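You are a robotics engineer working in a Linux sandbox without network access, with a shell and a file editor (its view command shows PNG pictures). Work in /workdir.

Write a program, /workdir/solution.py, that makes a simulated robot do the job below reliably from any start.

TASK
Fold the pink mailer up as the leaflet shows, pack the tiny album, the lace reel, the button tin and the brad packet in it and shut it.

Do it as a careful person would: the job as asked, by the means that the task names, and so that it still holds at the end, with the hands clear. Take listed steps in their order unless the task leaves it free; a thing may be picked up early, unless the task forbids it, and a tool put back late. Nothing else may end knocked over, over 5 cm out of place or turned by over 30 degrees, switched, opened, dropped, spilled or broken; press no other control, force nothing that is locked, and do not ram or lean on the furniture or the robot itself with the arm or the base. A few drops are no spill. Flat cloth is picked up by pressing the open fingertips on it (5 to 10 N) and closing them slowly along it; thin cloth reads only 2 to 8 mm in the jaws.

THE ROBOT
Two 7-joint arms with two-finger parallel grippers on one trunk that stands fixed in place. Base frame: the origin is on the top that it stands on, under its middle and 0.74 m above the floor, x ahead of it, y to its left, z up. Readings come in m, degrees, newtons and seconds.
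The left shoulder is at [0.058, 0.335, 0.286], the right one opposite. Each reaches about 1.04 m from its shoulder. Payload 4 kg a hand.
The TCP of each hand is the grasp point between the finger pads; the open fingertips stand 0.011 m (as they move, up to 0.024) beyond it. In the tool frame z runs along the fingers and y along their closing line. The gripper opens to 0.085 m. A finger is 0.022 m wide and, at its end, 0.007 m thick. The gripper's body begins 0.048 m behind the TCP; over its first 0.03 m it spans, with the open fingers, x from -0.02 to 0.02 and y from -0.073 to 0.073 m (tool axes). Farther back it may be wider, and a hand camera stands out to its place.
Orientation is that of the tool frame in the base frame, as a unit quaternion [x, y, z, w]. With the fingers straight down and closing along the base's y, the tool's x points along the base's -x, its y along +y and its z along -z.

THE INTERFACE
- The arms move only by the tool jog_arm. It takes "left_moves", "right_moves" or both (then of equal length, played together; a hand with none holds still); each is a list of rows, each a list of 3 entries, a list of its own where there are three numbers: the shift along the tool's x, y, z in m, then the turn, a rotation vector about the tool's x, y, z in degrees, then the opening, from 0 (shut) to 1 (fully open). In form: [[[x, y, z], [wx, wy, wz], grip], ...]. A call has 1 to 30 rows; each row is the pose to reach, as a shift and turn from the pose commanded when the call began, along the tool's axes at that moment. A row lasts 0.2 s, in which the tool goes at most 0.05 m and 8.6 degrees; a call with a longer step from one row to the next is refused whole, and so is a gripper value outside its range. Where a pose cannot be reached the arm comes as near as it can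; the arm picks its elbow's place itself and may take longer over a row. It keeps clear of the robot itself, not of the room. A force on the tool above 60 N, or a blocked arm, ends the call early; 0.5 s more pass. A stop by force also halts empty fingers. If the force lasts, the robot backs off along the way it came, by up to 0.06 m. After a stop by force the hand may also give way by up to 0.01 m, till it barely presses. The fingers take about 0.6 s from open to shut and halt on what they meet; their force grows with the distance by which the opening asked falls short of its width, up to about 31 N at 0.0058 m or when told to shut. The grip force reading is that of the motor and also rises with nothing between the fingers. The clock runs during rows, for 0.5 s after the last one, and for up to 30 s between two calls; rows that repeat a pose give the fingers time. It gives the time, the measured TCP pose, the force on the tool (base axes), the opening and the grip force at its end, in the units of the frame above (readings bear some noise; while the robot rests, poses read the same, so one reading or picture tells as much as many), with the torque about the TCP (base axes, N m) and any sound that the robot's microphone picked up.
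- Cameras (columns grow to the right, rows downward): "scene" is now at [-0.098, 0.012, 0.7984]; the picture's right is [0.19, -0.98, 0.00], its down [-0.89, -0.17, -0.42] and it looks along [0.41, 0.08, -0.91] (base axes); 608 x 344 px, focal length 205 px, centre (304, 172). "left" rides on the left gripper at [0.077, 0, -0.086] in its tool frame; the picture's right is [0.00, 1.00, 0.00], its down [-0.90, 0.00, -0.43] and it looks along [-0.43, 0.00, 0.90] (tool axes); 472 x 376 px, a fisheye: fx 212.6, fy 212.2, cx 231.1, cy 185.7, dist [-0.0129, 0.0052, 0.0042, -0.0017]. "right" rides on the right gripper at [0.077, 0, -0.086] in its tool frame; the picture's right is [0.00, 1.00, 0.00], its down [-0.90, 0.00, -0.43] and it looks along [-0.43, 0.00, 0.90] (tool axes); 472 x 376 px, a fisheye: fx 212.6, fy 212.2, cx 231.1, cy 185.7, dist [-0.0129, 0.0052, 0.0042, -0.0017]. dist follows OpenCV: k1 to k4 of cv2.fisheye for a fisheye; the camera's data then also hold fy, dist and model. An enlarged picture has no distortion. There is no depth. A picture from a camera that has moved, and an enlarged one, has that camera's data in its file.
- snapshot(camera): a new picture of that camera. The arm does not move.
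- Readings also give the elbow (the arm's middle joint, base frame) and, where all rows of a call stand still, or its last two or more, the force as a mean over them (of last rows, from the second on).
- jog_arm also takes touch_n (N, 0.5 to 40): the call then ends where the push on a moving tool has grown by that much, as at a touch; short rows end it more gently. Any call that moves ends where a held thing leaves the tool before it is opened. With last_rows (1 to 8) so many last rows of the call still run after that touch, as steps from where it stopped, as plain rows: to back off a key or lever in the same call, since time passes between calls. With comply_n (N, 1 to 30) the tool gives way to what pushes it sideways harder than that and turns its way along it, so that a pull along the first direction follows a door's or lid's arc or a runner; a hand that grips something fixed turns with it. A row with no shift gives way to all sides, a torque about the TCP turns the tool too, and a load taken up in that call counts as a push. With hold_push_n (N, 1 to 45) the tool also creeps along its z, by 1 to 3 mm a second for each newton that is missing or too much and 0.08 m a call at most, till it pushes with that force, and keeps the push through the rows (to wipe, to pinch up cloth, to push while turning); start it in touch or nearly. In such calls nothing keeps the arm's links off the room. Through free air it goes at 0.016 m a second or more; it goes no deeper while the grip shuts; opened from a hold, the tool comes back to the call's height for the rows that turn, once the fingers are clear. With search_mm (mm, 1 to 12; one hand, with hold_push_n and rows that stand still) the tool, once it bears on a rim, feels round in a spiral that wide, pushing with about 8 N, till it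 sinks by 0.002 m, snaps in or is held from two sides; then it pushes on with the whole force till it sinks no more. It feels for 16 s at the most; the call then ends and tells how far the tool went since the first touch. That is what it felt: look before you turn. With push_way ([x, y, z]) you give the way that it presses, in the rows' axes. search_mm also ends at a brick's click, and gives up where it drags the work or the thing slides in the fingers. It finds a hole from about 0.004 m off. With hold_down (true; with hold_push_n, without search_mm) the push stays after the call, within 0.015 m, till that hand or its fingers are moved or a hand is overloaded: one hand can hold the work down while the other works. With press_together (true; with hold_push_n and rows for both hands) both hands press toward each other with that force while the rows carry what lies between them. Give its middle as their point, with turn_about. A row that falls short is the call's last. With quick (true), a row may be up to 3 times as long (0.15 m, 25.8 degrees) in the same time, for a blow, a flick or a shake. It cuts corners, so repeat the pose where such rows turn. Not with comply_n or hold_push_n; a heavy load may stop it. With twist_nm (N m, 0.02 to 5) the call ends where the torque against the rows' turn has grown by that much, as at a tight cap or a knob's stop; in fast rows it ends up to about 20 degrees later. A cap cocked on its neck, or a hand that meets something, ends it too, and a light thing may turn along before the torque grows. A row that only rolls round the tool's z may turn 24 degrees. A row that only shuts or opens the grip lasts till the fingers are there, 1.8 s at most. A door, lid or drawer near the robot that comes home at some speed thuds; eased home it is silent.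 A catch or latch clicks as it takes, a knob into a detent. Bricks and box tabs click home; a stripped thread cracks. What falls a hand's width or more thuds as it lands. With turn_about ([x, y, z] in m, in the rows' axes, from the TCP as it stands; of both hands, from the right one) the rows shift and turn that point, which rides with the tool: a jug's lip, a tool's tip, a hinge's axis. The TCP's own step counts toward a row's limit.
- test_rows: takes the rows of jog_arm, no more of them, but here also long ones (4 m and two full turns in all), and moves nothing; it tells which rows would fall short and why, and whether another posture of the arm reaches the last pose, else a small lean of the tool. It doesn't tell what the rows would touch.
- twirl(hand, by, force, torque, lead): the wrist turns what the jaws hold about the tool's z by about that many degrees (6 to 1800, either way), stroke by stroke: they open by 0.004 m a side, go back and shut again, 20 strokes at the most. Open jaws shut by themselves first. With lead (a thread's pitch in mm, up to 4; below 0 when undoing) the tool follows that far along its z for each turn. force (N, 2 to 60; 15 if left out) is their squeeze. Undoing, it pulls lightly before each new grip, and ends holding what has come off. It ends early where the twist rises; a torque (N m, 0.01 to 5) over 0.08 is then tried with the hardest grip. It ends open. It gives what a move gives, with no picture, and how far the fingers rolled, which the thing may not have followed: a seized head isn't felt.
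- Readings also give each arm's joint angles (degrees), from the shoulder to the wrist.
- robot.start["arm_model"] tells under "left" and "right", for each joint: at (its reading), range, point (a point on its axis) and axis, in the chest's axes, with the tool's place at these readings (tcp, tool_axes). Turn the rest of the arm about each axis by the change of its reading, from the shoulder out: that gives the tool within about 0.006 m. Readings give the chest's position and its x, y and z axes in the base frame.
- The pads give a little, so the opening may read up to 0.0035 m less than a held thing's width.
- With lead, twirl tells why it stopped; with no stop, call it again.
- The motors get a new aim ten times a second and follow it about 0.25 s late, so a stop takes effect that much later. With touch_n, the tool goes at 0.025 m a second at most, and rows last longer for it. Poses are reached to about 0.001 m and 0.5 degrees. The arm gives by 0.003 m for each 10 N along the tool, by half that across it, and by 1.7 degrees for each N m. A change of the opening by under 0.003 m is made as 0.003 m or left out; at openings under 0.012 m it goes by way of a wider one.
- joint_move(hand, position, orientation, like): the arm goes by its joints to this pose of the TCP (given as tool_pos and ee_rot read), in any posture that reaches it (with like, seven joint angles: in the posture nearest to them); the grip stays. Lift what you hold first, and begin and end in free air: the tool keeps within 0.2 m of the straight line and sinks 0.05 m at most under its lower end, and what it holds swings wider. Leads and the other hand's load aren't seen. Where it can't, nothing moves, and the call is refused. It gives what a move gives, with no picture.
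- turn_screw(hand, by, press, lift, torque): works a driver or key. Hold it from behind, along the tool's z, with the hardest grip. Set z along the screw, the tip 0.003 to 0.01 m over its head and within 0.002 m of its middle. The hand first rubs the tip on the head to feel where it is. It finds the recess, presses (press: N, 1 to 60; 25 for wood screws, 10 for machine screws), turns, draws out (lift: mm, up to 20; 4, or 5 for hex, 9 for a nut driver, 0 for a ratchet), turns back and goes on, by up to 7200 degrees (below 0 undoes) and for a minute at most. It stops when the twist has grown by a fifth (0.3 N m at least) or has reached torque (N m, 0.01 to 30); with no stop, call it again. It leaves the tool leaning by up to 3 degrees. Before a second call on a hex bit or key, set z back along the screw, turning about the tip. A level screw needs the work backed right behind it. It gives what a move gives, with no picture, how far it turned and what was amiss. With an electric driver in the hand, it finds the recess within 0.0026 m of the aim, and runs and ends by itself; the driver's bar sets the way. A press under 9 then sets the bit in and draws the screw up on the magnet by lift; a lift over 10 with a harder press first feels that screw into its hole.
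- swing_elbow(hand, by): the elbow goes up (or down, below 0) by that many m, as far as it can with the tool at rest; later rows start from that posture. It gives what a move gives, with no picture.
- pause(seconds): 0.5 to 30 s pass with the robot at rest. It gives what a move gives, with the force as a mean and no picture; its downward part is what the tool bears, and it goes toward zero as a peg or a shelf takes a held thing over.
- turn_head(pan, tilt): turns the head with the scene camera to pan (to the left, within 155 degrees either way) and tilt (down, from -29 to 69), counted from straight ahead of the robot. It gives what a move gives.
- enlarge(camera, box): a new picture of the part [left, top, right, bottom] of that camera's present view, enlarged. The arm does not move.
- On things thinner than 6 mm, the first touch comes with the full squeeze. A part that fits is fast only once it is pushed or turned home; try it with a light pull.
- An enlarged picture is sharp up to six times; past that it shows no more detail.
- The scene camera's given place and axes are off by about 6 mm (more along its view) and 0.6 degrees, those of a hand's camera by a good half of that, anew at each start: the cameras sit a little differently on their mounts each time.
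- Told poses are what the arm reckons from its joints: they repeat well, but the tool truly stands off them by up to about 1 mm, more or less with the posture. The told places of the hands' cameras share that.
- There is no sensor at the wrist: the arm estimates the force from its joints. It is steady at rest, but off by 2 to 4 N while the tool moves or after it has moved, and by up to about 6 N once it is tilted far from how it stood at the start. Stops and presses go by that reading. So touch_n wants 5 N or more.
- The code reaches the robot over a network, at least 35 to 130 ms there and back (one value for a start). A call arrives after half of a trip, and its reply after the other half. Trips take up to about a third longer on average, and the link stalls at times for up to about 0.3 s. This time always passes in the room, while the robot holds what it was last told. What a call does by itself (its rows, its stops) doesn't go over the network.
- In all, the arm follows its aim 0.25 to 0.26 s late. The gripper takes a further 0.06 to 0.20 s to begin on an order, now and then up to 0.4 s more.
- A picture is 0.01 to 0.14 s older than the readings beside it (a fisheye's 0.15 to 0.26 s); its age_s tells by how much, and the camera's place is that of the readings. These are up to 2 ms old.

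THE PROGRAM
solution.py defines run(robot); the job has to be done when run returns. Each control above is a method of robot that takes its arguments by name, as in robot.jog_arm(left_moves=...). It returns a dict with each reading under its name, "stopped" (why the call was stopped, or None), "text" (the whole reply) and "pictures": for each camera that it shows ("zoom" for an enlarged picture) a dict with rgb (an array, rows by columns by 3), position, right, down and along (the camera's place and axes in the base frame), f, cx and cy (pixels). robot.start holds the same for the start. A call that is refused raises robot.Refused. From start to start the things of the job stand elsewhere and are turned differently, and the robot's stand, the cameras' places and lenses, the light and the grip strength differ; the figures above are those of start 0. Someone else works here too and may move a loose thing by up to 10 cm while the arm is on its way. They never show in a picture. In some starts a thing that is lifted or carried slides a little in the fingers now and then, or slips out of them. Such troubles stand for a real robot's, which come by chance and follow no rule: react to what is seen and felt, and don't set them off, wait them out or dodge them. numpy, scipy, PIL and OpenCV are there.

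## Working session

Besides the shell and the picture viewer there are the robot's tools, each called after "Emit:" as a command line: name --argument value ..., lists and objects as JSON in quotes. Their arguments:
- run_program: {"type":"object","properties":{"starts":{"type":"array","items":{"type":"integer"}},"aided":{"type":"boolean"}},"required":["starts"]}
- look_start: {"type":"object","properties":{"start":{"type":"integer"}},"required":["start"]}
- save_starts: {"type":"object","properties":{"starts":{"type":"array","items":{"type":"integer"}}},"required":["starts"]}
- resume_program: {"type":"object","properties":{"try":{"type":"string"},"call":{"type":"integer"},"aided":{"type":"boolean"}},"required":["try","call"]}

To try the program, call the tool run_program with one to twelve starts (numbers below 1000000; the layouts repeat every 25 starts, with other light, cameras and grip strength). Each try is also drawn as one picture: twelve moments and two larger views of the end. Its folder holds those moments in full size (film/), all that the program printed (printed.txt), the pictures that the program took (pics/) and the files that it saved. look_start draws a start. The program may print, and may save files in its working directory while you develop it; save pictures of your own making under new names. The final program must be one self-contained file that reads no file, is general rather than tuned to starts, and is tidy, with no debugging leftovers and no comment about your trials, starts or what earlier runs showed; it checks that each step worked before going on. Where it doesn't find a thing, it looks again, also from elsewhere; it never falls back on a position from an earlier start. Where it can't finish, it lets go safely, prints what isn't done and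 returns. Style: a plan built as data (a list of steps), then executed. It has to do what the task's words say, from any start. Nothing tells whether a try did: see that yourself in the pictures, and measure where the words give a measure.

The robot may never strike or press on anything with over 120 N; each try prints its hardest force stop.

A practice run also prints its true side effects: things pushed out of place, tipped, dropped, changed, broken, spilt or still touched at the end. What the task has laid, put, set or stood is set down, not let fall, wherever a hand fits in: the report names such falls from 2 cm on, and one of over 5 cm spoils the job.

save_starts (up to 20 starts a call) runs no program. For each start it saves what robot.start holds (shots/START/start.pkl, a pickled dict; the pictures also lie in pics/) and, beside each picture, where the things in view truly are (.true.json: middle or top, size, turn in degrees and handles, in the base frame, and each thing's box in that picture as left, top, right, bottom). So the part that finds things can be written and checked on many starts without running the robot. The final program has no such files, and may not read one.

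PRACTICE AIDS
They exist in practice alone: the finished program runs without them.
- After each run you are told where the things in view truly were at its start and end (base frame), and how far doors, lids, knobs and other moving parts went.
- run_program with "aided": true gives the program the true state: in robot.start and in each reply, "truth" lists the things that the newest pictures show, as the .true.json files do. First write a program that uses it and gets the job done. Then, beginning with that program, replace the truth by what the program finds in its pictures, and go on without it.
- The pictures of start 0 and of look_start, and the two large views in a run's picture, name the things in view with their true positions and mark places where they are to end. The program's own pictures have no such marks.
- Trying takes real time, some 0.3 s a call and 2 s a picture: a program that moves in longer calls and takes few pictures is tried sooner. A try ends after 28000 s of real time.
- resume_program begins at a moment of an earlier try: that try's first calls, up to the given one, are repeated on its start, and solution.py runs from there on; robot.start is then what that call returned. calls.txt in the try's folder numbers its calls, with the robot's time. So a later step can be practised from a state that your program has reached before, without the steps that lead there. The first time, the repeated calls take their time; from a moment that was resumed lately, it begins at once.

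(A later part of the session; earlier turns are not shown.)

```bash
cd /workdir && cat src/d_vision.py
```

```text
# ---------------------------------------------------------------- pictures

PINK = 0.05


class Picture:
    """A picture with its camera. A mount error is a shift and a turn in the camera's own axes."""

    def __init__(self, data, mount, balls):
        self.data, self.mount = data, mount
        self.rgb = cv2.GaussianBlur(data["rgb"].astype(np.float32), (0, 0), 0.7) + 4
        self.pink = self.rgb @ np.float32([1, -2, 1]) / self.rgb.sum(-1)
        red, green, blue = cv2.split(self.rgb)
        self.card = np.clip((self.pink - PINK) / 0.04 + 0.5, 0, 1) * (blue > 0.8 * green) * (red < 2.2 * green)
        self.warm = np.log(red / blue)
        self.eye, axes = self.camera(mount)
        self.clear = np.ones(self.pink.shape, np.float32)
        for middle, radius in zip(balls[:, :3], balls[:, 3]):
            if (middle - self.eye) @ axes[:, 2] > 2 * radius + 25:
                ring = toward(np.arange(0, 360, 30)) @ aimed(middle, middle - self.eye, axes[:, 0]).R.T
                cv2.fillConvexPoly(self.clear, np.int32(self.pixels(middle + ring * (radius + 8))), 0)

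    def camera(self, mount):
        axes = np.column_stack([self.data[k] for k in ("right", "down", "along")])
        return 1000 * np.array(self.data["position"]) + axes @ mount[:3], axes @ turn(mount[3:], norm(mount[3:]))

    def pixels(self, points, mount=None):
        eye, axes = self.camera(self.mount if mount is None else mount)
        d, data = (points - eye) @ axes, self.data
        if "dist" in data:
            angle = np.arctan2(norm(d[..., :2]), d[..., 2])[..., None]
            flat = unit(d[..., :2]) * angle * np.polyval(np.r_[data["dist"][::-1], 1], angle ** 2)
        else:
            flat = d[..., :2] / np.maximum(d[..., 2:], 1)
        return flat * vec(data["f"], data.get("fy", data["f"])) + vec(data["cx"], data["cy"]) - 0.5

    def scale(self, point):
        """Pixels to a mm at this point."""
        return self.data["f"] / norm(point - self.eye)

    def step_down(self, image, pixels, normals, reach):
        """Where the image falls most along each normal, within reach: how far on, and the levels before and after."""
        offsets = np.arange(-np.ceil(reach) - 3, np.ceil(reach) + 3.1, 0.5)
        line = pixels[:, None] + normals[:, None] * offsets[:, None]
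        sideways = normals[:, None, ::-1] * [1, -1]
        profile = np.mean([sample(image, line + sideways * k) for k in (-1.5, 0, 1.5)], 0)
        fall = profile[:, 4:-8] - profile[:, 8:-4]
        i, n = fall[:, 1:-1].argmax(1) + 1, np.arange(len(pixels))
        before, at, after = (fall[n, i + k] for k in (-1, 0, 1))
        nudge = np.clip((after - before) / (2 * np.maximum(2 * at - before - after, 1e-9)), -1, 1)
        return offsets[i + 6] + nudge / 2, profile[n, i], np.min([profile[n, i + k] for k in (8, 10, 12)], 0)


def sample(image, pixels):
    """The image's values at these pixels, or 0 outside it."""
    return ndimage.map_coordinates(image, [pixels[..., 1], pixels[..., 0]], order=1)


def solve(residuals, guess, prior, spread):
    """Robust Gauss-Newton steps; residuals are in mm. Returns the values and how uncertain each stays."""
    for _ in range(3):
        r = residuals(guess)
        J = np.column_stack([(residuals(guess + d) - r) / 0.05 for d in 0.05 * np.eye(len(guess))])
        weight = 1 / (1 + (r / max(0.6, 1.5 * np.median(abs(r)))) ** 2) / 4
        normal = J.T @ (J * weight[:, None]) + np.diag(spread ** -2.0)
        guess = guess - np.linalg.solve(normal, J.T @ (weight * r) + (guess - prior) / spread ** 2)
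    return guess, np.sqrt(np.diag(np.linalg.inv(normal)))


# ---------------------------------------------------------------- seeing the mailer

def stencil(outline):
    image = np.zeros((660, 660), np.uint8)
    return cv2.fillPoly(image, [np.int32(np.round(outline)) + 330], 1).astype(bool)


def cut_marks(name):
    """Which points of a panel's rim lie on a cut edge rather than on a crease."""
    u, v = np.int32(np.round(RIMS[name][0] + 2.5 * RIMS[name][1])[:, :2].T) + 330
    return ~np.any([STENCILS[i, v, u] for i, other in enumerate(PANELS) if other == PANELS[name][0] or PANELS[other][0] == name], 0)


STENCILS = np.array([stencil(panel[3]) for panel in PANELS.values()])
RIM_PANEL = np.concatenate([[i] * len(RIMS[name][0]) for i, name in enumerate(PANELS)])
RIM_POINT, RIM_OUT = (np.concatenate([RIMS[name][k] for name in PANELS]) for k in (0, 1))
RIM_CUT = np.concatenate([cut_marks(name) for name in PANELS])


def first_hit(frames, eye, points):
    """How far beyond each point the ray from the eye first meets the card; all in the mailer's frame."""
    R, t = frames
    start, way = (eye - t)[:, None] @ R, unit(points - eye) @ R
    length = -start[..., 2] / np.where(abs(way[..., 2]) < 1e-6, 1e-6, way[..., 2])
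    u, v = (np.clip(start[..., k] + way[..., k] * length + 330.5, 0, 659).astype(int) for k in (0, 1))
    return np.where(STENCILS[np.arange(len(R))[:, None], v, u], length, np.inf).min(0) - norm(points - eye)


def rims(frames, eye):
    """The rims of the faces that are turned to the eye, and which way is outward from each."""
    R, t = frames
    side = np.sign(np.sum((eye - t) * R[..., 2], 1))[RIM_PANEL, None]
    return (np.einsum("nij,nj->ni", R[RIM_PANEL], RIM_POINT + UP * side * CARD / 2) + t[RIM_PANEL],
            np.einsum("nij,nj->ni", R[RIM_PANEL], RIM_OUT))


class Outline:
    """The card's edges, looked for within reach of where they should be.

    An edge shows against the background, or as a dull line on the pink where its cut face is turned to the eye.
    """

    def __init__(self, picture, place, angles, reach):
        self.picture, self.eye, frames = picture, uncarry(place, picture.eye), folded(angles)
        points, out = rims(frames, self.eye)
        rays, along = unit(points - self.eye), np.einsum("nij,nj->ni", frames[0][RIM_PANEL], np.cross(UP, RIM_OUT))
        across = unit(np.cross(along, rays))
        across *= np.sign(np.sum(across * out, 1, keepdims=True))
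        shows = np.all([np.isinf(first_hit(frames, self.eye, points + across * d)) for d in (3, 4 + reach / 2)], 0)
        if reach < 7:
            shows |= RIM_CUT & (np.sum(out * rays, 1) < -0.55) & (first_hit(frames, self.eye, points + across * 1.5) > -4)
        pixels = picture.pixels(carry(place, points))
        chosen = np.flatnonzero(shows & (norm(across) > 0.5) & (sample(picture.clear, pixels) > 0.5))
        pixels, normals = pixels[chosen], picture.pixels(carry(place, points + across))[chosen] - pixels[chosen]
        scale, normals = norm(normals), unit(normals)
        offset, inside, outside = picture.step_down(picture.pink, pixels, normals, reach * picture.scale(place * vec(1, 1, 0)))
        self.panel = RIM_PANEL[chosen]
        self.found = (inside > PINK) & (outside < inside - 0.045) & (abs(offset) < reach * scale + 0.5)
        self.index, self.seen, self.normals = (a[self.found] for a in (chosen, pixels + normals * offset[:, None], normals / scale[:, None]))

    def misses(self, place, angles, mount=None):
        """How far the edges that were found lie from where these values put them."""
        points = carry(place, rims(folded(angles), self.eye)[0][self.index])
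        return np.sum((self.picture.pixels(points, mount) - self.seen) * self.normals, 1)

    def share(self, name="floor"):
        """How much was found of the edges of a panel and of all that hang on it."""
        family = [name]
        for other, panel in PANELS.items():
            family += [other] * (panel[0] in family)
        own = self.found[np.isin(list(PANELS), family)[self.panel]]
        return (own.sum() + 3) / (len(own) + 3)


def cover(picture, place, angles, names=PANELS):
    """The pixels that the named panels cover."""
    mask = np.zeros(picture.card.shape, np.uint8)
    for R, t, name in zip(*folded(angles), PANELS):
        if name in names:
            cv2.fillPoly(mask, [np.int32(16 * picture.pixels(carry(place, flat_points(PANELS[name][3]) @ R.T + t)))], 1, shift=4)
    return mask


def agreement(picture, place, angles):
    """How well the mailer, so placed and folded, covers the pink and meets its edges; an edge counts only once."""
    scale, outline = picture.scale(place * vec(1, 1, 0)), Outline(picture, place, angles, 3)
    edges = np.zeros(picture.card.shape, np.uint8)
    for pixel in np.int32(outline.seen * 16).tolist():
        cv2.circle(edges, pixel, int(64 * scale), 1, -1, shift=4)
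    area = np.sum((picture.card - 0.5) * picture.clear * cover(picture, place, angles)) / 40 + edges.sum() / 90
    return area / scale ** 2 - 0.45 * np.sum(~outline.found)


def refine(picture, place, angles, give, reaches):
    """Fits the place, and the angles of the panels that may give by so many degrees, to the edges."""
    def unpack(values):
        return values[:3], {**angles, **{name: np.clip(a, *swing_range(name)) for name, a in zip(give, values[3:])}}

    values = prior = np.r_[place, [angles[name] for name in give]]
    for reach in reaches:
        outline = Outline(picture, *unpack(values), reach)
        if outline.found.sum() > 10:
            values = solve(lambda v: outline.misses(*unpack(v)), values, prior, np.r_[10, 10, 4, list(give.values())])[0]
    return unpack(values)


def fit_mailer(picture, place, guesses, loose, watched):
    """The place and angles that explain a picture, starting from guesses at the angles of which the first is the likeliest.

    Only the loose panels can have turned. The watched ones, and those whose edges are missed, are tried at all angles.
    """
    def give(angles):
        return {name: 6.0 if name in watched else 3.0 if abs(angles[name]) > 8 else 0.7 for name in loose}

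    fits = [refine(picture, place, angles, give(angles), (14, 8, 5, 4)) for angles in guesses]
    place, angles = fits[np.argmax([agreement(picture, *fit) + 3 * (fit is fits[0]) for fit in fits])]
    for _ in range(4):
        outline = Outline(picture, place, angles, 3.5)
        doubts = [name for name in loose if "top" not in name and (name in watched or outline.share(name) < 0.7)]
        turns = [(name, a) for name in doubts for a in span(*swing_range(name), 4) if abs(a - angles[name]) > 3]
        gains = [agreement(picture, place, {**angles, name: a}) - (3 if name in watched else 5) for name, a in turns]
        if not turns or max(gains) < agreement(picture, place, angles):
            break
        name, a = turns[np.argmax(gains)]
        place, angles = refine(picture, place, {**angles, name: a}, {**give(angles), name: 6.0}, (6, 4))
    return refine(picture, place, angles, give(angles), (3,))


def search_mailer(picture, angles, near=None):
    """The place at which the mailer, so folded, lies most in the pink; anywhere, or within a hand's width of `near`."""
    pink, points = np.maximum(picture.card, 0.5 * (1 - picture.clear)), cloud(angles)

    def best_near(place, reach, swing, step, thin):
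        places = place + grid(span(-reach, reach, step), span(-reach, reach, step), span(-swing, swing, step / 2)).reshape(-1, 3)
        blurred = cv2.GaussianBlur(pink, (0, 0), max(0.5, 0.4 * step * picture.scale(place * vec(1, 1, 0))))
        score = sample(blurred, picture.pixels(carry(places, points[::thin]))).mean(1)
        return score.max(), places[score.argmax()]

    def home_in(place, reach):
        for search in ((reach, 30, 20, 4), (21, 10, 7, 2), (6, 3, 2, 1)):
            score, place = best_near(place, *search)
        return score, place

    if near is not None:
        return home_in(near, 140)[1]
    cells = plane(span(0, 750, 10), span(-600, 600, 10))
    density = ndimage.gaussian_filter(sample(pink * picture.clear, picture.pixels(cells)), 10)
    middle = cells.reshape(-1, 3)[density.argmax()]
    return max((home_in(middle + UP * yaw, 220) for yaw in range(0, 360, 60)), key=lambda found: found[0])[1]


def fit_mounts(looks, cameras):
    """Fits the cameras' mounts to looks at the flat mailer. A look is (rough place, {camera: picture}).

    Returns the mounts and the place in the last look.
    """
    n = len(cameras)
    values = prior = np.r_[np.zeros(6 * n), np.concatenate([place for place, _ in looks])]
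    spread = np.r_[np.concatenate([np.repeat([6, 0.6] if c == "scene" else [3.5, 0.35], 3) for c in cameras]),
                   np.full(3 * len(looks), 50)]

    def unpack(values):
        return dict(zip(cameras, values[:6 * n].reshape(-1, 6))), values[6 * n:].reshape(-1, 3)

    for reach in (22, 12, 6, 3, 2):
        mounts, places = unpack(values)
        matches = []
        for i, (_, pictures) in enumerate(looks):
            for camera, picture in pictures.items():
                picture.mount = mounts[camera]
                matches.append((i, camera, Outline(picture, places[i], FLAT, reach)))

        def residuals(values):
            mounts, places = unpack(values)
            return np.concatenate([outline.misses(places[i], FLAT, mounts[camera]) for i, camera, outline in matches])

        values = solve(residuals, values, prior, spread)[0]
    mounts, places = unpack(values)
    return mounts, places[-1]


# ---------------------------------------------------------------- seeing the table

class Table:
    """The table's edge beside the flat mailer, and how far each spot is from the other things on the table."""
    CELL, CORNER = 5.0, vec(-300, -800)

    def __init__(self, picture, place):
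        cells = plane(*(c + self.CELL * np.arange(n) for c, n in zip(self.CORNER, (240, 320))))
        pixels = picture.pixels(cells)
        beyond = ndimage.distance_transform_edt(~STENCILS.any(0))
        local = uncarry(place, cells)[..., :2] + 330
        from_mailer = ndimage.map_coordinates(beyond, [local[..., 1], local[..., 0]], order=1, cval=99)
        known = (sample(picture.clear, pixels) > 0.99) & (from_mailer > 8)
        warm = sample(picture.warm, pixels)
        near = known & (from_mailer < 50)
        self.woody = max(np.percentile(warm[near], 40), 0.18) + 0.25
        wood = warm > self.woody
        self.white = np.median([sample(channel, pixels[near & ~wood]) for channel in cv2.split(picture.rgb)], 1)
        self.find_edge(picture, cells, np.where(wood, 1, -1) * known * (norm(cells - place * vec(1, 1, 0)) < 480))
        shade = np.log(sample(picture.rgb[..., 1], pixels) + 1)
        marked = abs(shade - ndimage.median_filter(shade, 7)) > 0.12
        things = ndimage.binary_opening(wood & known, np.ones((2, 2))) | (marked & ndimage.binary_erosion(known, iterations=2))
        things = ndimage.binary_closing(things & (self.inside(cells) > 12), np.ones((9, 9))) & (from_mailer > 4)
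        self.things = ndimage.binary_opening(ndimage.binary_fill_holes(things), np.ones((5, 5)))
        self.free = self.CELL * (ndimage.distance_transform_edt(~self.things) - ndimage.distance_transform_edt(self.things))

    def find_edge(self, picture, cells, votes):
        best = 0
        for out in toward(np.arange(-180, 180, 1.5)):
            profile = np.bincount(np.int32((cells @ out).ravel() / 5 + 300), votes.ravel(), 600)
            before = np.cumsum(profile) - profile
            contrast = np.maximum(profile.sum() - before, 0) * np.maximum(-before, 0)
            if contrast.max() > best:
                best, self.out, self.offset = contrast.max(), out, 5 * (contrast.argmax() - 300)
        along = np.cross(UP, self.out)
        middle = np.mean(cells[votes != 0] @ along)
        for reach in (14, 6):
            marks = span(middle - 450, middle + 450, 6)
            points = self.out * self.offset + along * marks[:, None]
            pixels = picture.pixels(points)
            normals = picture.pixels(points + self.out) - pixels
            offset, inner, outer = picture.step_down(-picture.warm, pixels, unit(normals), reach * norm(normals).mean())
            good = (inner - outer > 0.25) & (sample(picture.clear, pixels) > 0.5)
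            good &= sample(picture.pink, pixels - 8 * normals) < PINK
            if good.sum() < 20:
                raise GiveUp("the table's edge was not found")
            miss = (offset / norm(normals))[good]
            shift, slope = solve(lambda v: v[0] + v[1] * marks[good] / 100 - miss, vec(0, 0), 0, vec(50, 50))[0]
            self.out, self.offset = unit(self.out - along * slope / 100), self.offset + shift
            along = np.cross(UP, self.out)

    def inside(self, points):
        """How far points lie within the edge."""
        return self.offset - points @ self.out

    def clearance(self, points):
        """How far points lie over the table or beside it."""
        return np.hypot(np.maximum(points[..., 2], 0), np.minimum(self.inside(points), 0))

    def room(self, points):
        """How far points lie from the other things."""
        i, j = np.moveaxis(np.int32((points[..., :2] - self.CORNER) / self.CELL + 0.5), -1, 0)
        return self.free[np.clip(i, 0, self.free.shape[0] - 1), np.clip(j, 0, self.free.shape[1] - 1)]
```

```bash
cd /workdir && cat src/i_job.py src/h_hands.py
```

```text
# ---------------------------------------------------------------- the job

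MAX_TRIES = 4


class Hitch(Exception):
    """A step was broken off and may be tried again."""


class Job:
    def __init__(self, robot):
        self.hands = Hands(robot)
        self.eyes = Eyes(self.hands)
        self.angles, self.goods, self.passed = dict(FLAT), {}, set()
        self.place = self.planner = self.costs = self.holding = self.carrying = None
        self.first, self.plan = -1, make_plan(-1)

    # ---- the course of the job

    def survey(self):
        """Finds the mailer, sets the cameras right by it, maps the table and plans where to work."""
        for hand in HANDS:
            self.park(hand)
        self.hands.call("turn_head", pan=-8, tilt=62)
        self.place = self.eyes.find_blank()
        self.place = self.eyes.calibrate(self.place, self.view_from)
        overview = self.eyes.snap("scene")
        table = Table(overview, self.place)
        self.planner = Planner(table, overview.eye)
        for name in PLAINEST_FIRST:
            self.locate(name)
        middle = np.mean([spot.place for spot in self.goods.values()], 0) - self.place
        self.first = 1 if np.cross(table.out, UP) @ middle > 0 else -1
        self.plan = make_plan(self.first)
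        self.costs = self.planner.look_ahead(self.plan, self.options)

    def done(self, step):
        if step.good:
            return step.good in self.goods and self.goods[step.good].packed
        if all(self.angles[panel] >= least - step.slack * (step.name in self.passed) for panel, least in step.least.items()):
            self.passed.add(step.name)
            return True
        return False

    def work(self):
        """Does the first step that isn't done, until there is none."""
        tries = dict.fromkeys((step.name for step in self.plan), 0)
        while True:
            step = next((s for s in self.plan if not self.done(s) and (s.needed or tries[s.name] < 1)), None)
            if step is None:
                return
            tries[step.name] += 1
            if tries[step.name] > MAX_TRIES:
                raise GiveUp(f"could not {step.name}")
            try:
                choice = self.settle(step)
                if step.good:
                    self.pack(step)
                else:
                    self.fold(step, choice, tries[step.name])
            except Hitch as hitch:
                print(f"{step.name}: {hitch}")

    def finish(self, swing=0):
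        self.let_go()
        for hand in HANDS:
            self.park(hand, swing)

    # ---- getting about

    def scenery(self):
        points = [carry(self.place, cloud(self.angles))] if self.place is not None else [0 * X[None]]
        return np.concatenate(points + [spot.place[None] * vec(1, 1, 0) + 25 * UP for spot in self.goods.values()])

    def make_way(self, hand, postures):
        """Parks the other hand if it is near these postures, unless it holds the mailer."""
        other = OTHER[hand]
        if not (self.holding and self.holding[0] == other):
            if gaps(arm_balls(hand, np.array(postures)), ARM_RADII, self.hands.balls([other])[:, :3], ARM_RADII).min() < 40:
                self.park(other)

    def fly(self, hand, pose, joints, later=(), bulk=0.0):
        """Brings a hand to a pose in free air; the other one makes way for the flight and for the later postures."""
        self.make_way(hand, [*np.linspace(self.hands.joints(hand), joints, 8)[1:], *later])
        if not self.hands.fly(hand, pose, joints, self.scenery(), bulk):
            raise Hitch(f"the {hand} hand did not get there")
        if not bulk and abs(pose.gap - self.hands.aim[hand].gap) > 1:
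            self.hands.grip(hand, pose.gap)

    def park(self, hand, swing=0):
        joints = np.r_[PARKED[hand][0] + swing, PARKED[hand][1:6], np.clip(self.hands.joints(hand)[6], -150, 150)]
        if abs(self.hands.joints(hand) - joints).max() > 8:
            places, _, R = chain(hand, joints)
            self.hands.fly(hand, Pose(places[7], R, 0), joints, self.scenery())

    def view_from(self, hand, pose):
        """Brings a hand's camera to a pose and tells whether it could; parks the hand if there is none."""
        if pose is None:
            return self.park(hand)
        postures = postures_for(hand, pose)
        rooms = np.minimum(self_room(hand, postures), 40)
        best = (rooms - posture_unease(postures)).argmax()
        return rooms[best] > 10 and self.hands.fly(hand, pose, postures[best], self.scenery())

    def play(self, hand, moves):
        """Plays a stroke at the mailer's place. If it is stopped, the hand goes back the way it came."""
        trail = []
        for move in moves:
            path = [pose.at(self.place) for pose in move.poses]
            trail += path
            why = self.hands.bear_down(hand, path, move.press) if move.press else self.hands.go(hand, path, move.step)
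            if why:
                reached = min(range(len(trail) - len(path), len(trail)), key=lambda i: norm(trail[i].p - self.hands.aim[hand].p))
                self.hands.go(hand, trail[:max(reached, 1)][::-1], 25)
                raise Hitch(why)
            if move.dwell:
                self.hands.call("pause", seconds=move.dwell)

    # ---- looking

    def look(self, step=None):
        """Finds the mailer anew and measures what a step has folded; returns how far it has moved."""
        before, watched = self.place, list(step.leaves) if step else []
        for hand in HANDS:
            if step and not (self.holding and self.holding[0] == hand) and self.eyes.hides(hand, self.place, self.angles, watched):
                self.park(hand)
        seen = self.eyes.track(self.place, self.angles, step)
        if seen is None:
            self.finish()
            seen = self.eyes.track(self.place, self.angles, step)
        if seen is None:
            raise GiveUp("the mailer is not to be seen as it should be")
        self.place, self.angles = seen
        return Planner.distance(before, self.place)

    def locate(self, name):
        """Finds a good anew; if it isn't seen, the arms swing out of the way for another look."""
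        for swing in (None, 0, -40, 25):
            if swing is not None:
                self.finish(swing)
            spot = self.eyes.find_good(name, self.goods, self.planner.table, (self.place, self.angles))
            if spot:
                self.goods[name] = spot
            if spot or name in self.goods and self.goods[name].packed and swing is not None:
                return
        raise GiveUp(f"the {name} is not to be seen")

    # ---- holding and dragging

    def let_go(self):
        if self.carrying:
            self.set_down(*self.carrying)
        if self.holding:
            hand, self.holding = self.holding[0], None
            self.hands.resync(hand)
            path = [self.hands.aim[hand].shifted(UP * z) for z in (12, 50, 105)]
            self.make_way(hand, follow(hand, self.hands.joints(hand)[None], path)[0])
            self.hands.go(hand, path)

    def hold(self, choice):
        """Has the other hand hold the mailer down, unless it does so already."""
        hand = OTHER[choice.hand]
        if self.holding and self.holding[0] == hand and self.holding[1] is choice.holder:
            return
        self.let_go()
        low = choice.holder.at(self.place)
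        high = follow(hand, choice.holder_joints[None], [low.shifted(UP * z) for z in (45, 90)])[0, -1]
        self.fly(hand, low.shifted(UP * 90), high, [choice.holder_joints])
        if self.look() > 25:
            raise Hitch("the mailer has been moved")
        low = choice.holder.at(self.place)
        self.holding = (hand, choice.holder)
        if self.hands.go(hand, [low.shifted(UP * z) for z in (90, 45, 12, 0)]) is None:
            self.hands.bear_down(hand, [low] * 4, 25 if low.gap else 33, stay=True)
        if self.hands.load(hand) < 15 or self.look() > 12 or not self.holding:
            self.let_go()
            raise Hitch("the hold on the mailer did not take")

    def options(self, step, angles):
        return [(way, hand) for way in step.ways for hand in HANDS
                if way.suits(angles) and (not step.good or self.pickups(step.good, way, hand))]

    def settle(self, step):
        """Drags the mailer until it lies where the step can be done; returns how to do it."""
        options, (total, rest) = self.options(step, self.angles), self.costs[step.name]
        for attempt in range(4):
            here = self.planner.step_cost(self.place[None], options, self.angles)[0] + rest[self.planner.nearest(self.place)]
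            movable = self.angles["front wall"] > 70
            if not movable or here < total.min() + DRAG_COST + 0.4 or attempt > 1:
                choice = self.planner.choose(self.place, options, self.holding)
                if choice:
                    return choice
            route = movable and self.planner.route(self.place, self.angles, total, lambda place: self.planner.choose(place, options))
            if not route:
                break
            self.drag(*route)
        choice = self.planner.choose(self.place, options, self.holding)
        if choice is None:
            raise GiveUp(f"no place was found from which to {step.name}")
        return choice

    def drag(self, pinch, path):
        """Pinches the front wall and slides the mailer through these places."""
        hand, s, lean = pinch
        self.let_go()
        grip, wide, over = (pinch_front_wall(s, lean, gap).shifted(UP * z) for gap, z in ((0, 1), (42, 0), (42, 75)))
        places = np.concatenate([self.planner.between(a, b, 20)[1:] for a, b in zip(path, path[1:])])
        slide = [grip.at(place) for place in places]
        leave = [grip.opened(36).at(path[-1])] * 3 + [over.opened(36).at(path[-1])]
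        choice = self.planner.rehearse(path[-1], Way([]), hand, [], [over.at(self.place), wide.at(self.place)] + slide + leave)
        self.park(OTHER[hand])
        self.fly(hand, over.at(self.place), choice.joints)
        if self.look() > 25:
            raise Hitch("the mailer has been moved")
        self.play(hand, [Move([over, wide] + [grip] * 5)])
        why = "the front wall is not in the fingers"
        if 1 < self.hands.width(hand) < 8:
            why = self.hands.go(hand, slide, 22)
        end = self.hands.aim[hand]
        self.hands.go(hand, [end.opened(36)] * 4 + [end.opened(36).shifted(UP * 75)])
        yaw = heading(end.R[:, 1]) - heading(grip.R[:, 1])
        self.place = (end.p - carry(UP * yaw, grip.p)) * vec(1, 1, 0) + UP * yaw
        self.look()
        if why:
            raise Hitch(why)

    # ---- the steps

    def fold(self, step, choice, attempt):
        self.hold(choice)
        choice = self.planner.rehearse(self.place, choice.way, choice.hand, [], beside=self.hands.joints(OTHER[choice.hand]))
        self.fly(choice.hand, choice.way.poses[0].at(self.place), choice.joints)
        self.hands.heard = ""
        try:
            self.play(choice.hand, choice.way.moves)
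        finally:
            self.look(step)

    def pickups(self, name, way, hand):
        """The grips on a good, where it lies, that suit this way of setting it in; the roomiest first."""
        good, spot = GOODS[name], self.goods[name]
        camera, lean = way.grip
        grip = set_in((0, 0), camera * Y, lean, min(good.width + 16, FULL_GAP)).shifted(UP * (spot.floor - CARD))
        places = spot.place + UP * np.arange(0, 360, 15 if good.round else 180)[:, None]
        room = arms_at(hand, places, [grip, grip.shifted(UP * CARRY_HEIGHT)])[0].min(-1)
        fingers = carry(places, grid([-grip.gap / 2 - 5, grip.gap / 2 + 5], [-9, 9], [0]).reshape(-1, 3))
        for other in (g for g in self.goods if g != name):
            room = np.minimum(room, 4 * GOODS[other].distance(uncarry(self.goods[other].place, fingers)).min(-1))
        return [(room[i], places[i], grip) for i in np.argsort(-room) if room[i] > 0]

    def pack(self, step):
        name, good = step.good, GOODS[step.good]
        self.let_go()
        self.locate(name)
        setting, picking = self.choose_grips(step)
        hand, (gate, above, slot) = setting.hand, setting.way.poses
        self.pick_up(name, picking)
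        try:
            self.fly(hand, gate.at(self.place), setting.joints, bulk=20)
            self.look()
            self.hands.go(hand, [gate.opened(0).at(self.place)], 25)
            if self.carrying and self.hands.width(hand) > good.width - 8:
                self.set_down(hand, above.at(self.place), slot.at(self.place))
                self.hands.go(hand, [gate.at(self.place)])
                self.goods[name] = Spot(carry(self.place, vec(*good.slot, 0)) + UP * self.place[2], CARD, True)
        finally:
            if self.hands.width(hand) < good.width - 8:
                self.carrying = None
            self.let_go()
        self.park(hand)
        self.look()
        self.locate(name)

    def pick_up(self, name, picking):
        """Goes over a good, makes sure that it is still there, and lifts it."""
        good, hand, (over, down) = GOODS[name], picking.hand, picking.way.poses
        self.fly(hand, over.at(picking.place), picking.joints)
        before, spot = self.goods[name], None
        for camera in (hand, "scene"):
            spot = spot or self.eyes.check_good(name, before, self.planner.table, (self.place, self.angles), camera)
        moved = spot and np.r_[(spot.place - before.place)[:2], wrap(2 * (spot.place - before.place)[2]) / 2 * (not good.round)]
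        if spot is None or Planner.distance(moved, 0 * X) > 15:
            self.park(hand)
            raise Hitch(f"the {name} has been moved")
        over, down = (pose.at(picking.place + moved) for pose in (over, down))
        self.hands.go(hand, [over, down.shifted(UP * 30)])
        self.hands.go(hand, [down], 12, touch_n=12)
        self.hands.grip(hand, 0)
        self.carrying = (hand, over, down)
        if abs(self.hands.width(hand) - good.width + 1.5) < 5:
            self.hands.go(hand, [over.opened(0)], 25)
        if abs(self.hands.width(hand) - good.width + 1.5) > 5:
            self.carrying = None
            self.hands.grip(hand, down.gap)
            self.hands.go(hand, [over])
            self.park(hand)
            raise Hitch(f"the {name} is not in the fingers")

    def set_down(self, hand, over, down):
        """Lowers what a hand carries till it touches, opens to the gap of these poses and rises again."""
        self.carrying = None
        self.hands.go(hand, [over.opened(0), down.opened(0).shifted(UP * 34)], 25)
        self.hands.go(hand, [down.opened(0).shifted(UP * -3)], 8, touch_n=8)
        self.hands.grip(hand, down.gap)
        self.hands.go(hand, [over], 30)

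    def choose_grips(self, step):
        """How to set a good in and how to pick it up for that."""
        best = (-np.inf,)
        for way, hand in self.options(step, self.angles):
            setting = self.planner.rehearse(self.place, way, hand, [])
            for room, place, grip in self.pickups(step.good, way, hand)[:24:3 if GOODS[step.good].round else 1]:
                picking = self.planner.rehearse(place, Way([Move([grip.shifted(UP * CARRY_HEIGHT), grip])]), hand, [])
                score = min(setting.room, picking.room, room, 30) - abs(setting.joints - picking.joints).max() / 15
                best = max(best, (score, setting, picking), key=lambda found: found[0])
        if len(best) == 1:
            raise Hitch(f"the {step.good} is out of reach from here")
        return best[1:]


def run(robot):
    job = Job(robot)
    try:
        job.survey()
        job.work()
    except (GiveUp, Hitch) as trouble:
        print(f"Stopped: {trouble}.")
    job.finish()
    left = [step.name for step in job.plan if step.needed and not job.done(step)]
    print("Not done: " + "; ".join(left) if left else "The mailer is folded, packed and shut.")
# ---------------------------------------------------------------- moving

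class Hands:
    """Moves the hands through poses of the base frame."""

    def __init__(self, robot):
        self.robot, self.now, self.heard = robot, robot.start, ""
        self.aim = {hand: self.measured(hand) for hand in HANDS}

    def call(self, name, **args):
        reply = getattr(self.robot, name)(**args)
        if "left_tool_pos" in reply:
            self.now = reply
        self.heard += str(reply.get("heard", ""))
        return reply

    def measured(self, hand):
        return Pose(1000 * np.array(self.now[hand + "_tool_pos"]), Rotation.from_quat(self.now[hand + "_ee_rot"]).as_matrix(),
                    min(FULL_GAP, self.width(hand)))

    def width(self, hand):
        return 1000 * self.now[hand + "_width"]

    def load(self, hand):
        """How hard the hand bears down."""
        return self.now[hand + "_ft_force"][2]

    def joints(self, hand):
        return np.array(self.now[hand + "_joint angles"])

    def balls(self, hands=HANDS):
        return np.concatenate([np.c_[arm_balls(hand, self.joints(hand)), ARM_RADII] for hand in hands])

    def resync(self, hand):
        self.aim[hand] = self.measured(hand).opened(self.aim[hand].gap)

    def go(self, hand, path, step=48.0, **options):
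        """Jogs along a path; returns why it stopped short, or None."""
        rows, restarts = rows_through(self.aim[hand], path, step), 0
        while rows:
            start, part, rows = self.aim[hand], rows[:30], rows[30:]
            moves = [[(start.R.T @ (pose.p - start.p) / 1000).tolist(),
                      np.degrees(Rotation.from_matrix(start.R.T @ pose.R).as_rotvec()).tolist(),
                      float(np.clip(pose.gap / FULL_GAP, 0, 1))] for pose in part]
            reply = self.call("jog_arm", **{hand + "_moves": moves}, **options)
            self.aim[hand] = part[-1]
            why = reply["stopped"] or next((key for key in reply if key.startswith(hand + " hand out of reach")), None)
            if why:
                self.resync(hand)
                restarts += 1
                if "left the tool" not in why or restarts > 2 + len(path):
                    return why
                # Card that springs off the fingers reads as a lost grip; the stroke goes on from that row.
                row = int(why.split()[3])
                rows = rows_through(self.aim[hand], part[row - 1:] + rows, step)
        return None

    def grip(self, hand, gap):
        self.go(hand, [self.aim[hand].opened(gap)])

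    def bear_down(self, hand, path, force, stay=False):
        """Presses down with a hand that is nearly in touch, and keeps doing so if it is to stay."""
        self.go(hand, path, hold_push_n=force, hold_down=stay, push_way=(path[0].R.T @ -UP).tolist())

    def shy_from(self, hand, other):
        """Draws away from the other arm's balls if they are too near for the robot to plan a move."""
        lines = arm_balls(hand, self.joints(hand))[:, None] - other
        apart = norm(lines) - ARM_RADII[:, None] - ARM_RADII
        if apart.min() < 18:
            away = unit(lines.reshape(-1, 3)[apart.argmin()] * vec(1, 1, 0))
            self.go(hand, [self.aim[hand].shifted(away * (30 - apart.min()) + UP * 10)])

    def stops_near(self, hand, joints):
        """Postures higher up, farther out and parked, by way of which an arm can get to or from this one."""
        places, _, R = chain(hand, joints)
        here, stops = Pose(places[7], R, 0), [np.r_[PARKED[hand][:6], joints[6]]]
        for way in (UP, unit(vec(0.2, SHOULDER[hand][1] / 330, 0.7))):
            stops += list(follow(hand, joints[None], [here.shifted(way * d) for d in (50, 100, 160, 220)])[0, 1::2])
        return [q for q in stops if self_room(hand, q) > 0]

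    def fly(self, hand, goal, joints, scenery, bulk=0.0):
        """Goes by the joints to a pose in this posture, round the scenery's points and the other arm.

        bulk is how much a held thing stands out from the fingertips.
        """
        other = arm_balls(OTHER[hand], self.joints(OTHER[hand]))
        self.shy_from(hand, other)
        start, tree = self.joints(hand), cKDTree(scenery)
        radii = ARM_RADII + bulk * (np.arange(len(ARM_RADII)) == 0)

        def cost(a, b):
            track = a + (b - a) * span(0, 1, 4 / max(abs(b - a).max(), 8))[:, None]
            balls = arm_balls(hand, track)
            room = np.min([self_room(hand, track) + 12, gaps(balls, radii, other, ARM_RADII),
                           (np.minimum(tree.query(balls)[0], balls[..., 2]) - radii).min(-1)], 0)
            travel = norm(np.diff(balls, axis=0)).max(-1)
            return 150 + travel @ (1 + np.exp(np.minimum((16 - np.minimum(room[1:], room[:-1])) / 5, 12)))

        stops = [start, joints] + self.stops_near(hand, start) + self.stops_near(hand, joints)
        costs = np.array([[cost(a, b) if i < j else 0 for j, b in enumerate(stops)] for i, a in enumerate(stops)])
        came_from, at = dijkstra(costs, directed=False, indices=1, return_predecessors=True)[1], 0
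        while at != 1:
            at = came_from[at]
            if not self.hop(hand, stops[at], goal if at == 1 else None):
                return False
        return True

    def hop(self, hand, joints, pose=None, halvings=3):
        """Goes straight by the joints; in halves where the tool would swing wide or the robot refuses."""
        start = self.joints(hand)
        places, _, R = chain(hand, start + (joints - start) * np.linspace(0, 1, 20)[:, None])
        tcp, pose = places[:, 7], pose or Pose(places[-1, 7], R[-1], 0)
        line = tcp[0] + (tcp[-1] - tcp[0]) * np.linspace(0, 1, 20)[:, None]
        if norm(tcp[:, None] - line).min(1).max() < 175 and tcp[:, 2].min() > min(tcp[0, 2], tcp[-1, 2]) - 35:
            with contextlib.suppress(self.robot.Refused):
                reply = self.call("joint_move", hand=hand, position=(pose.p / 1000).tolist(), like=joints.tolist(),
                                  orientation=Rotation.from_matrix(pose.R).as_quat().tolist())
                self.aim[hand] = (self.measured(hand) if reply["stopped"] else pose).opened(self.aim[hand].gap)
                return not reply["stopped"]
        return (halvings > 0 and self.hop(hand, (start + joints) / 2, None, halvings - 1)
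                and self.hop(hand, joints, pose, halvings - 1))
```

```bash
cd /workdir && cat src/f_strokes.py
```

```text
# ---------------------------------------------------------------- strokes, in the mailer's frame
# Each begins and ends in free air. s is the side that the hand works from: -1 left, 1 right.
# A crease springs back by about half, so flaps are folded far past their place and held there a moment.

ROLL_AT = 2.0


@dataclass
class Move:
    poses: list
    step: float = 48.0      # the longest way in a row
    dwell: float = 0.0      # seconds of rest afterwards
    press: float = 0.0      # if given, the hand bears down with this force all the while


def hook(crease, out, length, camera, end, slant=0 * X):
    """Presses a pad on the cut edge of a flat flap and lifts it by that, so that it stays off the table."""
    def at(angle, beyond, z=0.0):
        tip = arc(crease, out, angle, length + beyond) + UP * (z + 11 * sin(norm(slant)))
        return tool(tip, camera, 40, out * 8 + slant, pad=out)

    return [Move([at(0, 12, 60), at(0, 7, 6)]), Move([at(0, 6, 2), at(0, 6)], 3),
            Move([at(0, -11)] * 2 + [at(a, -11) for a in span(5, end, 5)], 5),
            Move([at(a, -11) for a in span(end, 60, 10)] + [at(55, 12), at(50, 32), at(50, 32, 40)], 20)]


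def push_front_wall(s, x, aside, outward, start, end, dwell):
    def at(angle, radius=50):
        lean = s * X * aside - Y * max(outward, np.interp(angle, [60, 130], [22, 0]))
        normal = arc(0 * X, -Y, angle - 90, 1)
        return touching(tool(arc(vec(s * x, -66.5, 1.5), -Y, angle, radius) + normal * 1.5, s * X, 0, lean), normal)

    outside = at(start).shifted(-Y * 25)
    return [Move([outside.shifted(UP * 70), outside]), Move([at(a) for a in span(start, end, 10)], 20, dwell),
            Move([at(a) for a in span(end, 70, 15)] + [at(70, 100)])]


def push_back_wall(s, start, end, dwell, leave):
    """Comes in from the side, under the lid where it hangs over the table's edge, and sweeps it up clear of the wing."""
    def at(angle):
        up, back = arc(0 * X, Y, angle, 1), arc(0 * X, Y, angle - 90, 1)
        rise, tilt = np.interp(angle, [0, 45, 100, 150], [0, 18, 35, 20]), np.interp(angle, [0, 45, 90, 150], [-22, 10, 25, 62])
        body = (s * X * cos(rise) + up * sin(rise)) * cos(tilt) + back * sin(tilt)
        touch = vec(s * 80, 66.5, 1.5) + up * np.interp(angle, [25, 90, 125], [155, 100, 52]) + back * 1.5
        return touching(aimed(touch, -body, back), back)

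    before, after = at(start).shifted(s * X * 100), at(leave).shifted(s * X * 100)
    return [Move([before.shifted(UP * max(20, 60 - before.tip[2])), before]),
            Move([at(a) for a in span(start, end, 8)], dwell=dwell),
            Move([at(a) for a in span(end, leave, 10)] + [after, after.shifted(UP * 30 + s * X * 20)])]


def swing(s, w, angle):
    """For a flap on an upright crease of the front (w = -1) or back (1): the way it points and the way it moves."""
    return s * X * cos(angle) - w * Y * sin(angle), -s * X * sin(angle) - w * Y * cos(angle)


def fold_ear(s, w):
    """The hand turns with the ear, so that its flat side passes the lid and the other ear."""
    def at(angle, radius=42, z=14):
        along, ahead = swing(s, w, angle)
        if w > 0:
            lean = s * X * np.interp(angle, [0, 60, 150], [45, 40, 16]) - Y * np.interp(angle, [0, 90, 150], [0, 10, 20])
            z += np.interp(angle, [40, 120], [18, 0])
        else:
            lean = s * X * 8 - ahead * 10
        camera = swing(s, 1, np.interp(angle, [0, 90], [0, 90]))[0]
        return touching(tool(vec(s * 105, w * 66.5, z) + along * radius - ahead * 2, camera, 0, lean), -ahead)

    start, entry = (-40, [at(-40, 110, 70), at(-40, 110)]) if w > 0 else (-68, [at(-68, 42, 105)])
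    return [Move(entry + [at(a) for a in span(start, 155, 15)], dwell=3),
            Move([at(a) for a in span(155, 60, 15)] + [at(60, 42, 60), at(60, 60, 100)])]


def latch_side_wall(s):
    """Squeezes the inner wall against the outer one, leans over, and presses the ridge with the palm.

    A tight grip sets the tabs over their slots; once they are started, a looser one lets them slide home and click.
    """
    def at(gap, z, lean=36, x=105.0):
        pose = tool(vec(s * x, ROLL_AT, z), -Y, gap, -Y * lean)
        return pose.shifted(pose.R[:, 2] * 18)

    closing = [at(36, 49, 6, 92.5), at(28, 46, 6, 96.5), at(20, 44, 6, 100.5), at(14, 43, 6), at(14, 43, 6), at(14, 43)]
    push = [Move([at(14, 28)] * 6 + [at(0, 28)] * 4, press=15), Move([at(0, 28)] * 9 + [at(8, 28)] * 7, press=44)]
    return [Move(closing), Move([at(14, 28)], 4), *push, *push, Move([at(8, 44)] + [at(36, 52)] * 3 + [at(36, 145)])]


def roll_side_wall(s):
    """Stands the side up and rolls its inner wall over the ears."""
    out = s * X

    def lift(angle):
        lean = out * np.interp(angle, [30, 100], [45, 22]) - Y * np.interp(angle, [20, 70], [0, 6])
        return tool(arc(vec(s * 108.4, ROLL_AT, 0), out, angle, 112), -Y, 0, lean, pad=-out, back=9)

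    def roll(angle, gap):
        touch = arc(vec(s * 105, ROLL_AT, 70), out, angle, 45) + arc(0 * X, out, angle - 90, 3)
        lean = out * np.interp(angle, [90, 180, 230], [25, 5, 0]) - Y * 6
        return tool(touch, -Y, gap, lean, pad=-out, back=9 * np.clip(2 * sin(angle), 0, 1))

    outside = lift(8.3).shifted(out * 45)
    rolling = ((140, 0), (155, 10), (160, 35), (165, 62), (185, 62), (200, 60), (215, 54), (228, 46))
    return [Move([outside.shifted(UP * 60), outside]),
            Move([lift(a) for a in span(8.3, 105, 7)], 22),
            Move([roll(*state) for state in rolling], 10)] + latch_side_wall(s)


def reroll_side_wall(s):
    """For a side that has sprung open again: the outer finger stands it up, then the inner one sweeps the inner wall down."""
    def at(angle, lean, gap):
        return tool(arc(vec(s * 110, ROLL_AT, 0), s * X, angle, 56), -Y, gap, s * X * lean - Y * 6, pad=s * X)

    states = ((25, 55, 85), (60, 42, 85), (90, 25, 70), (90, 0, 44))
    outside = at(*states[0]).shifted(s * X * 30)
    return [Move([outside.shifted(UP * 80), outside]), Move([at(*state) for state in states], 12)] + latch_side_wall(s)


def on_lid(lid, from_tuck=0.0):
    """A point on the lid's middle line, this far short of the tuck's crease; the lid stands upright at 0 and is shut at 90."""
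    return vec(0, 66.5, 66.5) + lid_way(lid) * (129.7 - from_tuck)


def lid_way(angle):
    return UP * cos(angle) - Y * sin(angle)


def bend_tuck(s):
    """Pinches the tuck from the side and twists it about its crease."""
    def at(angle, gap, beside=0):
        return aimed(on_lid(-3) + lid_way(angle) * 30 + s * X * (64 + beside), -s * X, -lid_way(angle), gap)

    return [Move([at(0, 40, 70), at(0, 40)] + [at(0, 0)] * 4 + [at(a, 0) for a in span(0, 122, 7)]),
            Move([at(a, 0) for a in span(122, 65, 7)] + [at(65, 30)] * 3 + [at(65, 30, 110)])]


def fold_wing(s, lid):
    """Pushes low down and far out, so that the wing's crease yields before the lid's; the lid still gives a little."""
    def at(angle, beyond=0):
        along, ahead = swing(s, 1, angle)
        radius, height = np.interp(angle, [0, 90, 130], [49, 46, 44]) + beyond, np.interp(angle, [60, 130], [44, 55])
        tipped = turn(X, lid + np.interp(angle, [0, 30, 70, 110], [0, 8, 8, 0]))
        lean = s * X * np.interp(angle, [0, 90], [30, 45]) - Y * np.interp(angle, [0, 90, 150], [0, 10 + lid / 2, 30 + lid / 2])
        return tool(vec(s * 97, 66.5, 66.5) + tipped @ (UP * height + along * radius - ahead * 13), s * X, 0, lean)

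    return [Move([at(-45, 65)] + [at(a) for a in span(-45, 176, 12)], dwell=4),
            Move([at(a) for a in span(176, 60, 12)] + [at(60, 55)])]


def shut_lid(s):
    """Tips the lid forward, straddles its corner to bend the tuck behind the front wall, and pushes it home."""
    def rear_pad(lid, from_tuck, gap, lean):
        return tool(on_lid(lid, from_tuck) + lid_way(lid - 90) * 1.5 - s * X * 25, s * X, gap, Y * lean, pad=Y)

    def straddle(lid, tuck, on_tuck):
        rear = on_lid(lid, 45) + lid_way(lid - 90) * 1.5
        front = on_lid(lid) + lid_way(lid + tuck) * on_tuck + lid_way(lid + tuck - 90) * 1.5
        lean = np.degrees(np.arctan2(rear[2] - front[2], rear[1] - front[1]))
        return tool((rear + front) / 2 - s * X * 25, s * X, norm(rear - front), -Y * lean)

    first, last = rear_pad(-16, 25, 85, 20), rear_pad(93, 30, 65, 8)
    return [Move([first.shifted(UP * 95), first]),
            Move([rear_pad(a, 25, 85, 20) for a in span(-16, 32, 6)], 15),
            Move([straddle(32, 63, 45)], 8),
            Move([straddle(a, 63, 42) for a in span(32, 45, 5)]
                 + [straddle(45, a, np.interp(a, [60, 110], [42, 33])) for a in span(63, 110, 5)], 15),
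            Move([straddle(a, 110, 33) for a in span(50, 73, 5)]
                 + [rear_pad(72, 45, 56, -10), rear_pad(72, 40, 65, 0)] + [rear_pad(a, 30, 65, 8) for a in span(73, 93, 5)], 6),
            Move([last.shifted(UP * 100)], 25)]


def pinch_front_wall(s, lean, gap, z=0.0):
    return tool(vec(s * 35, -66.5, 33 + z), s * X, gap, s * X * lean)


@functools.cache
def holders(x, y, ways, leans):
    """Shut fingers just over flat card, to hold the mailer down, leaning these ways by these angles."""
    return [touching(tool(vec(x, y, CARD + 1), toward(way), 0, toward(way) * lean), UP) for lean in leans for way in ways]


def wall_holder(s, camera):
    """The lower pad of a slanted hand just over a finished side wall."""
    return tool(vec(s * 106, 0, 71), camera, 35, s * X * 55, pad=-s * X)


def set_in(slot, camera, lean, gap, z=0.0):
    """The grip on a good that lies at its slot, or this far over it."""
    return tool(vec(*slot, CARD + GRIP_HEIGHT + z), camera, gap, -Y * lean)


# ---------------------------------------------------------------- the plan

@dataclass
class Way:
    """One way to do a step: a stroke, the poses in which the other hand may hold, and what it needs of the table.

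    `when` names a panel and the range of its angle that the stroke is made for.
    """
    moves: list
    holders: list = field(default_factory=list)
    on_table: list = field(default_factory=list)
    off_table: list = field(default_factory=list)
    grip: tuple = None
    when: tuple = ("floor", -1, 1)

    def suits(self, angles):
        panel, low, high = self.when
        return low <= angles[panel] < high

    @property
    def poses(self):
        return [pose for move in self.moves for pose in move.poses]


@dataclass
class Step:
    """A fold is done once its panels stand at their `least` angles, from which they may then sag by `slack`.

    `leaves` are the angles that it should leave, and `mishaps` others that it may.
    A packing step is done once its good lies in the mailer.
    """
    name: str
    ways: list
    least: dict = field(default_factory=dict)
    leaves: dict = field(default_factory=dict)
    slack: float = 8.0
    good: str = None
    needed: bool = True
    mishaps: tuple = ()


def make_plan(first):
    """The steps in the leaflet's order; `first` is the side that goes first."""
    both = (first, -first)

    def near_back(s):
        return holders(s * 45, 50, (90, 45, 135, 0, 180), (16, 33))

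    def inside(s, x=52, y=-8):
        return holders(s * x, y, (90 - s * 90,), (10, 22))

    @functools.cache
    def on_wall(s):
        return [wall_holder(s, Y), wall_holder(s, -Y)]

    def beyond_edge(s):
        return [(s * 70, 130), (s * 280, 130)]

    def ears(wall, angle):
        return {f"{side} {wall} ear": angle for side in SIDES.values()}

    front_pushes = ((60, 15, 0), (60, 10, 25), (50, 35, 12), (10, 0, 0), (10, 0, 28))
    plan = [
        Step("hook the front wall up",
             [Way(hook(vec(s * 45, -66.5, 0), -Y, 65, c * X, 110), near_back(s)) for s in both for c in both],
             {"front wall": 36}, {"front wall": 52}),
        Step("fold the front wall",
             [Way(push_front_wall(-s, *push, 30, 172, 5), near_back(s)) for push in front_pushes for s in both],
             {"front wall": 82}, {"front wall": 92, **ears("front", -40)}, 25),
        Step("lift the back wall",
             [Way(push_back_wall(s, -18, 100, 0, 15), inside(-s, 30, -10), [], beyond_edge(s)) for s in both], {"back wall": 28}, {"back wall": 42}),
        Step("fold the back wall",
             [Way(push_back_wall(s, 10, 158, 22, 60), holders(-s * 212, 0, (90 + s * 90, 90, -90), (8, 25)),
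                  [(-s * 212, 20)], beyond_edge(s)) for s in both],
             {"back wall": 82}, {"back wall": 90, "lid": -3, **ears("back", -12)}, 25),
    ]
    for s in both:
        for w, wall in ((1, "back"), (-1, "front")):
            ear = f"{SIDES[s]} {wall} ear"
            plan.append(Step(f"fold the {ear} in", [Way(fold_ear(s, w), inside(-s))], {ear: 62}, {ear: 88}))
    plan += [
        Step("square the front wall", [Way(push_front_wall(s, 60, 15, 0, 60, 102, 0.5), inside(-s)) for s in both],
             {"front wall": 86}, {"front wall": 90}, needed=False),
    ]
    for s in both:
        outer, top, inner = (f"{SIDES[s]} {part}" for part in ("outer wall", "wall top", "inner wall"))
        flap = [(s * 244, 0)]
        plan += [
            Step(f"hook the {inner} up", [Way(hook(vec(s * 176.6, 0, 0), s * X, 68, -Y, 60), inside(-s), flap)], {inner: 14}, {inner: 24}),
            Step(f"roll the {SIDES[s]} side in",
                 [Way(roll_side_wall(s), inside(-s), when=(inner, -90, 50)), Way(reroll_side_wall(s), inside(-s), when=(inner, 50, 180))],
                 {outer: 84, top: 65}, dict.fromkeys((outer, top, inner, "front wall", "back wall"), 89),
                 mishaps=({outer: 50, top: 37, inner: 70}, {outer: 14, top: 10, inner: 75})),
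        ]
    for name, good in GOODS.items():
        stops = ((good.slot[0], -45), CARRY_HEIGHT + 10), (good.slot, CARRY_HEIGHT), (good.slot, 0)
        ways = [Way([Move([set_in(spot, c * Y, lean, good.width + 7, z) for spot, z in stops])], grip=(c, lean))
                for c, lean in good.grips]
        plan.append(Step(f"pack the {name}", ways, good=name))
    plan.append(Step("bend the tuck", [Way(bend_tuck(s), on_wall(-s)) for s in both], {"tuck": 50}, {"tuck": 63}))
    for s in both:
        wing = f"{SIDES[s]} wing"
        ways = [Way(fold_wing(s, lid), on_wall(-s), when=("lid", low, high)) for lid, low, high in ((0, -90, 8), (15, 8, 22), (29, 22, 180))]
        plan.append(Step(f"fold the {wing} in", ways, {wing: 83}, {wing: 91}))
    plan.append(Step("shut the lid", [Way(shut_lid(s), on_wall(-s)) for s in both], {"lid": 86, "tuck": 78}, {"lid": 91, "tuck": 90}))
    return plan
```

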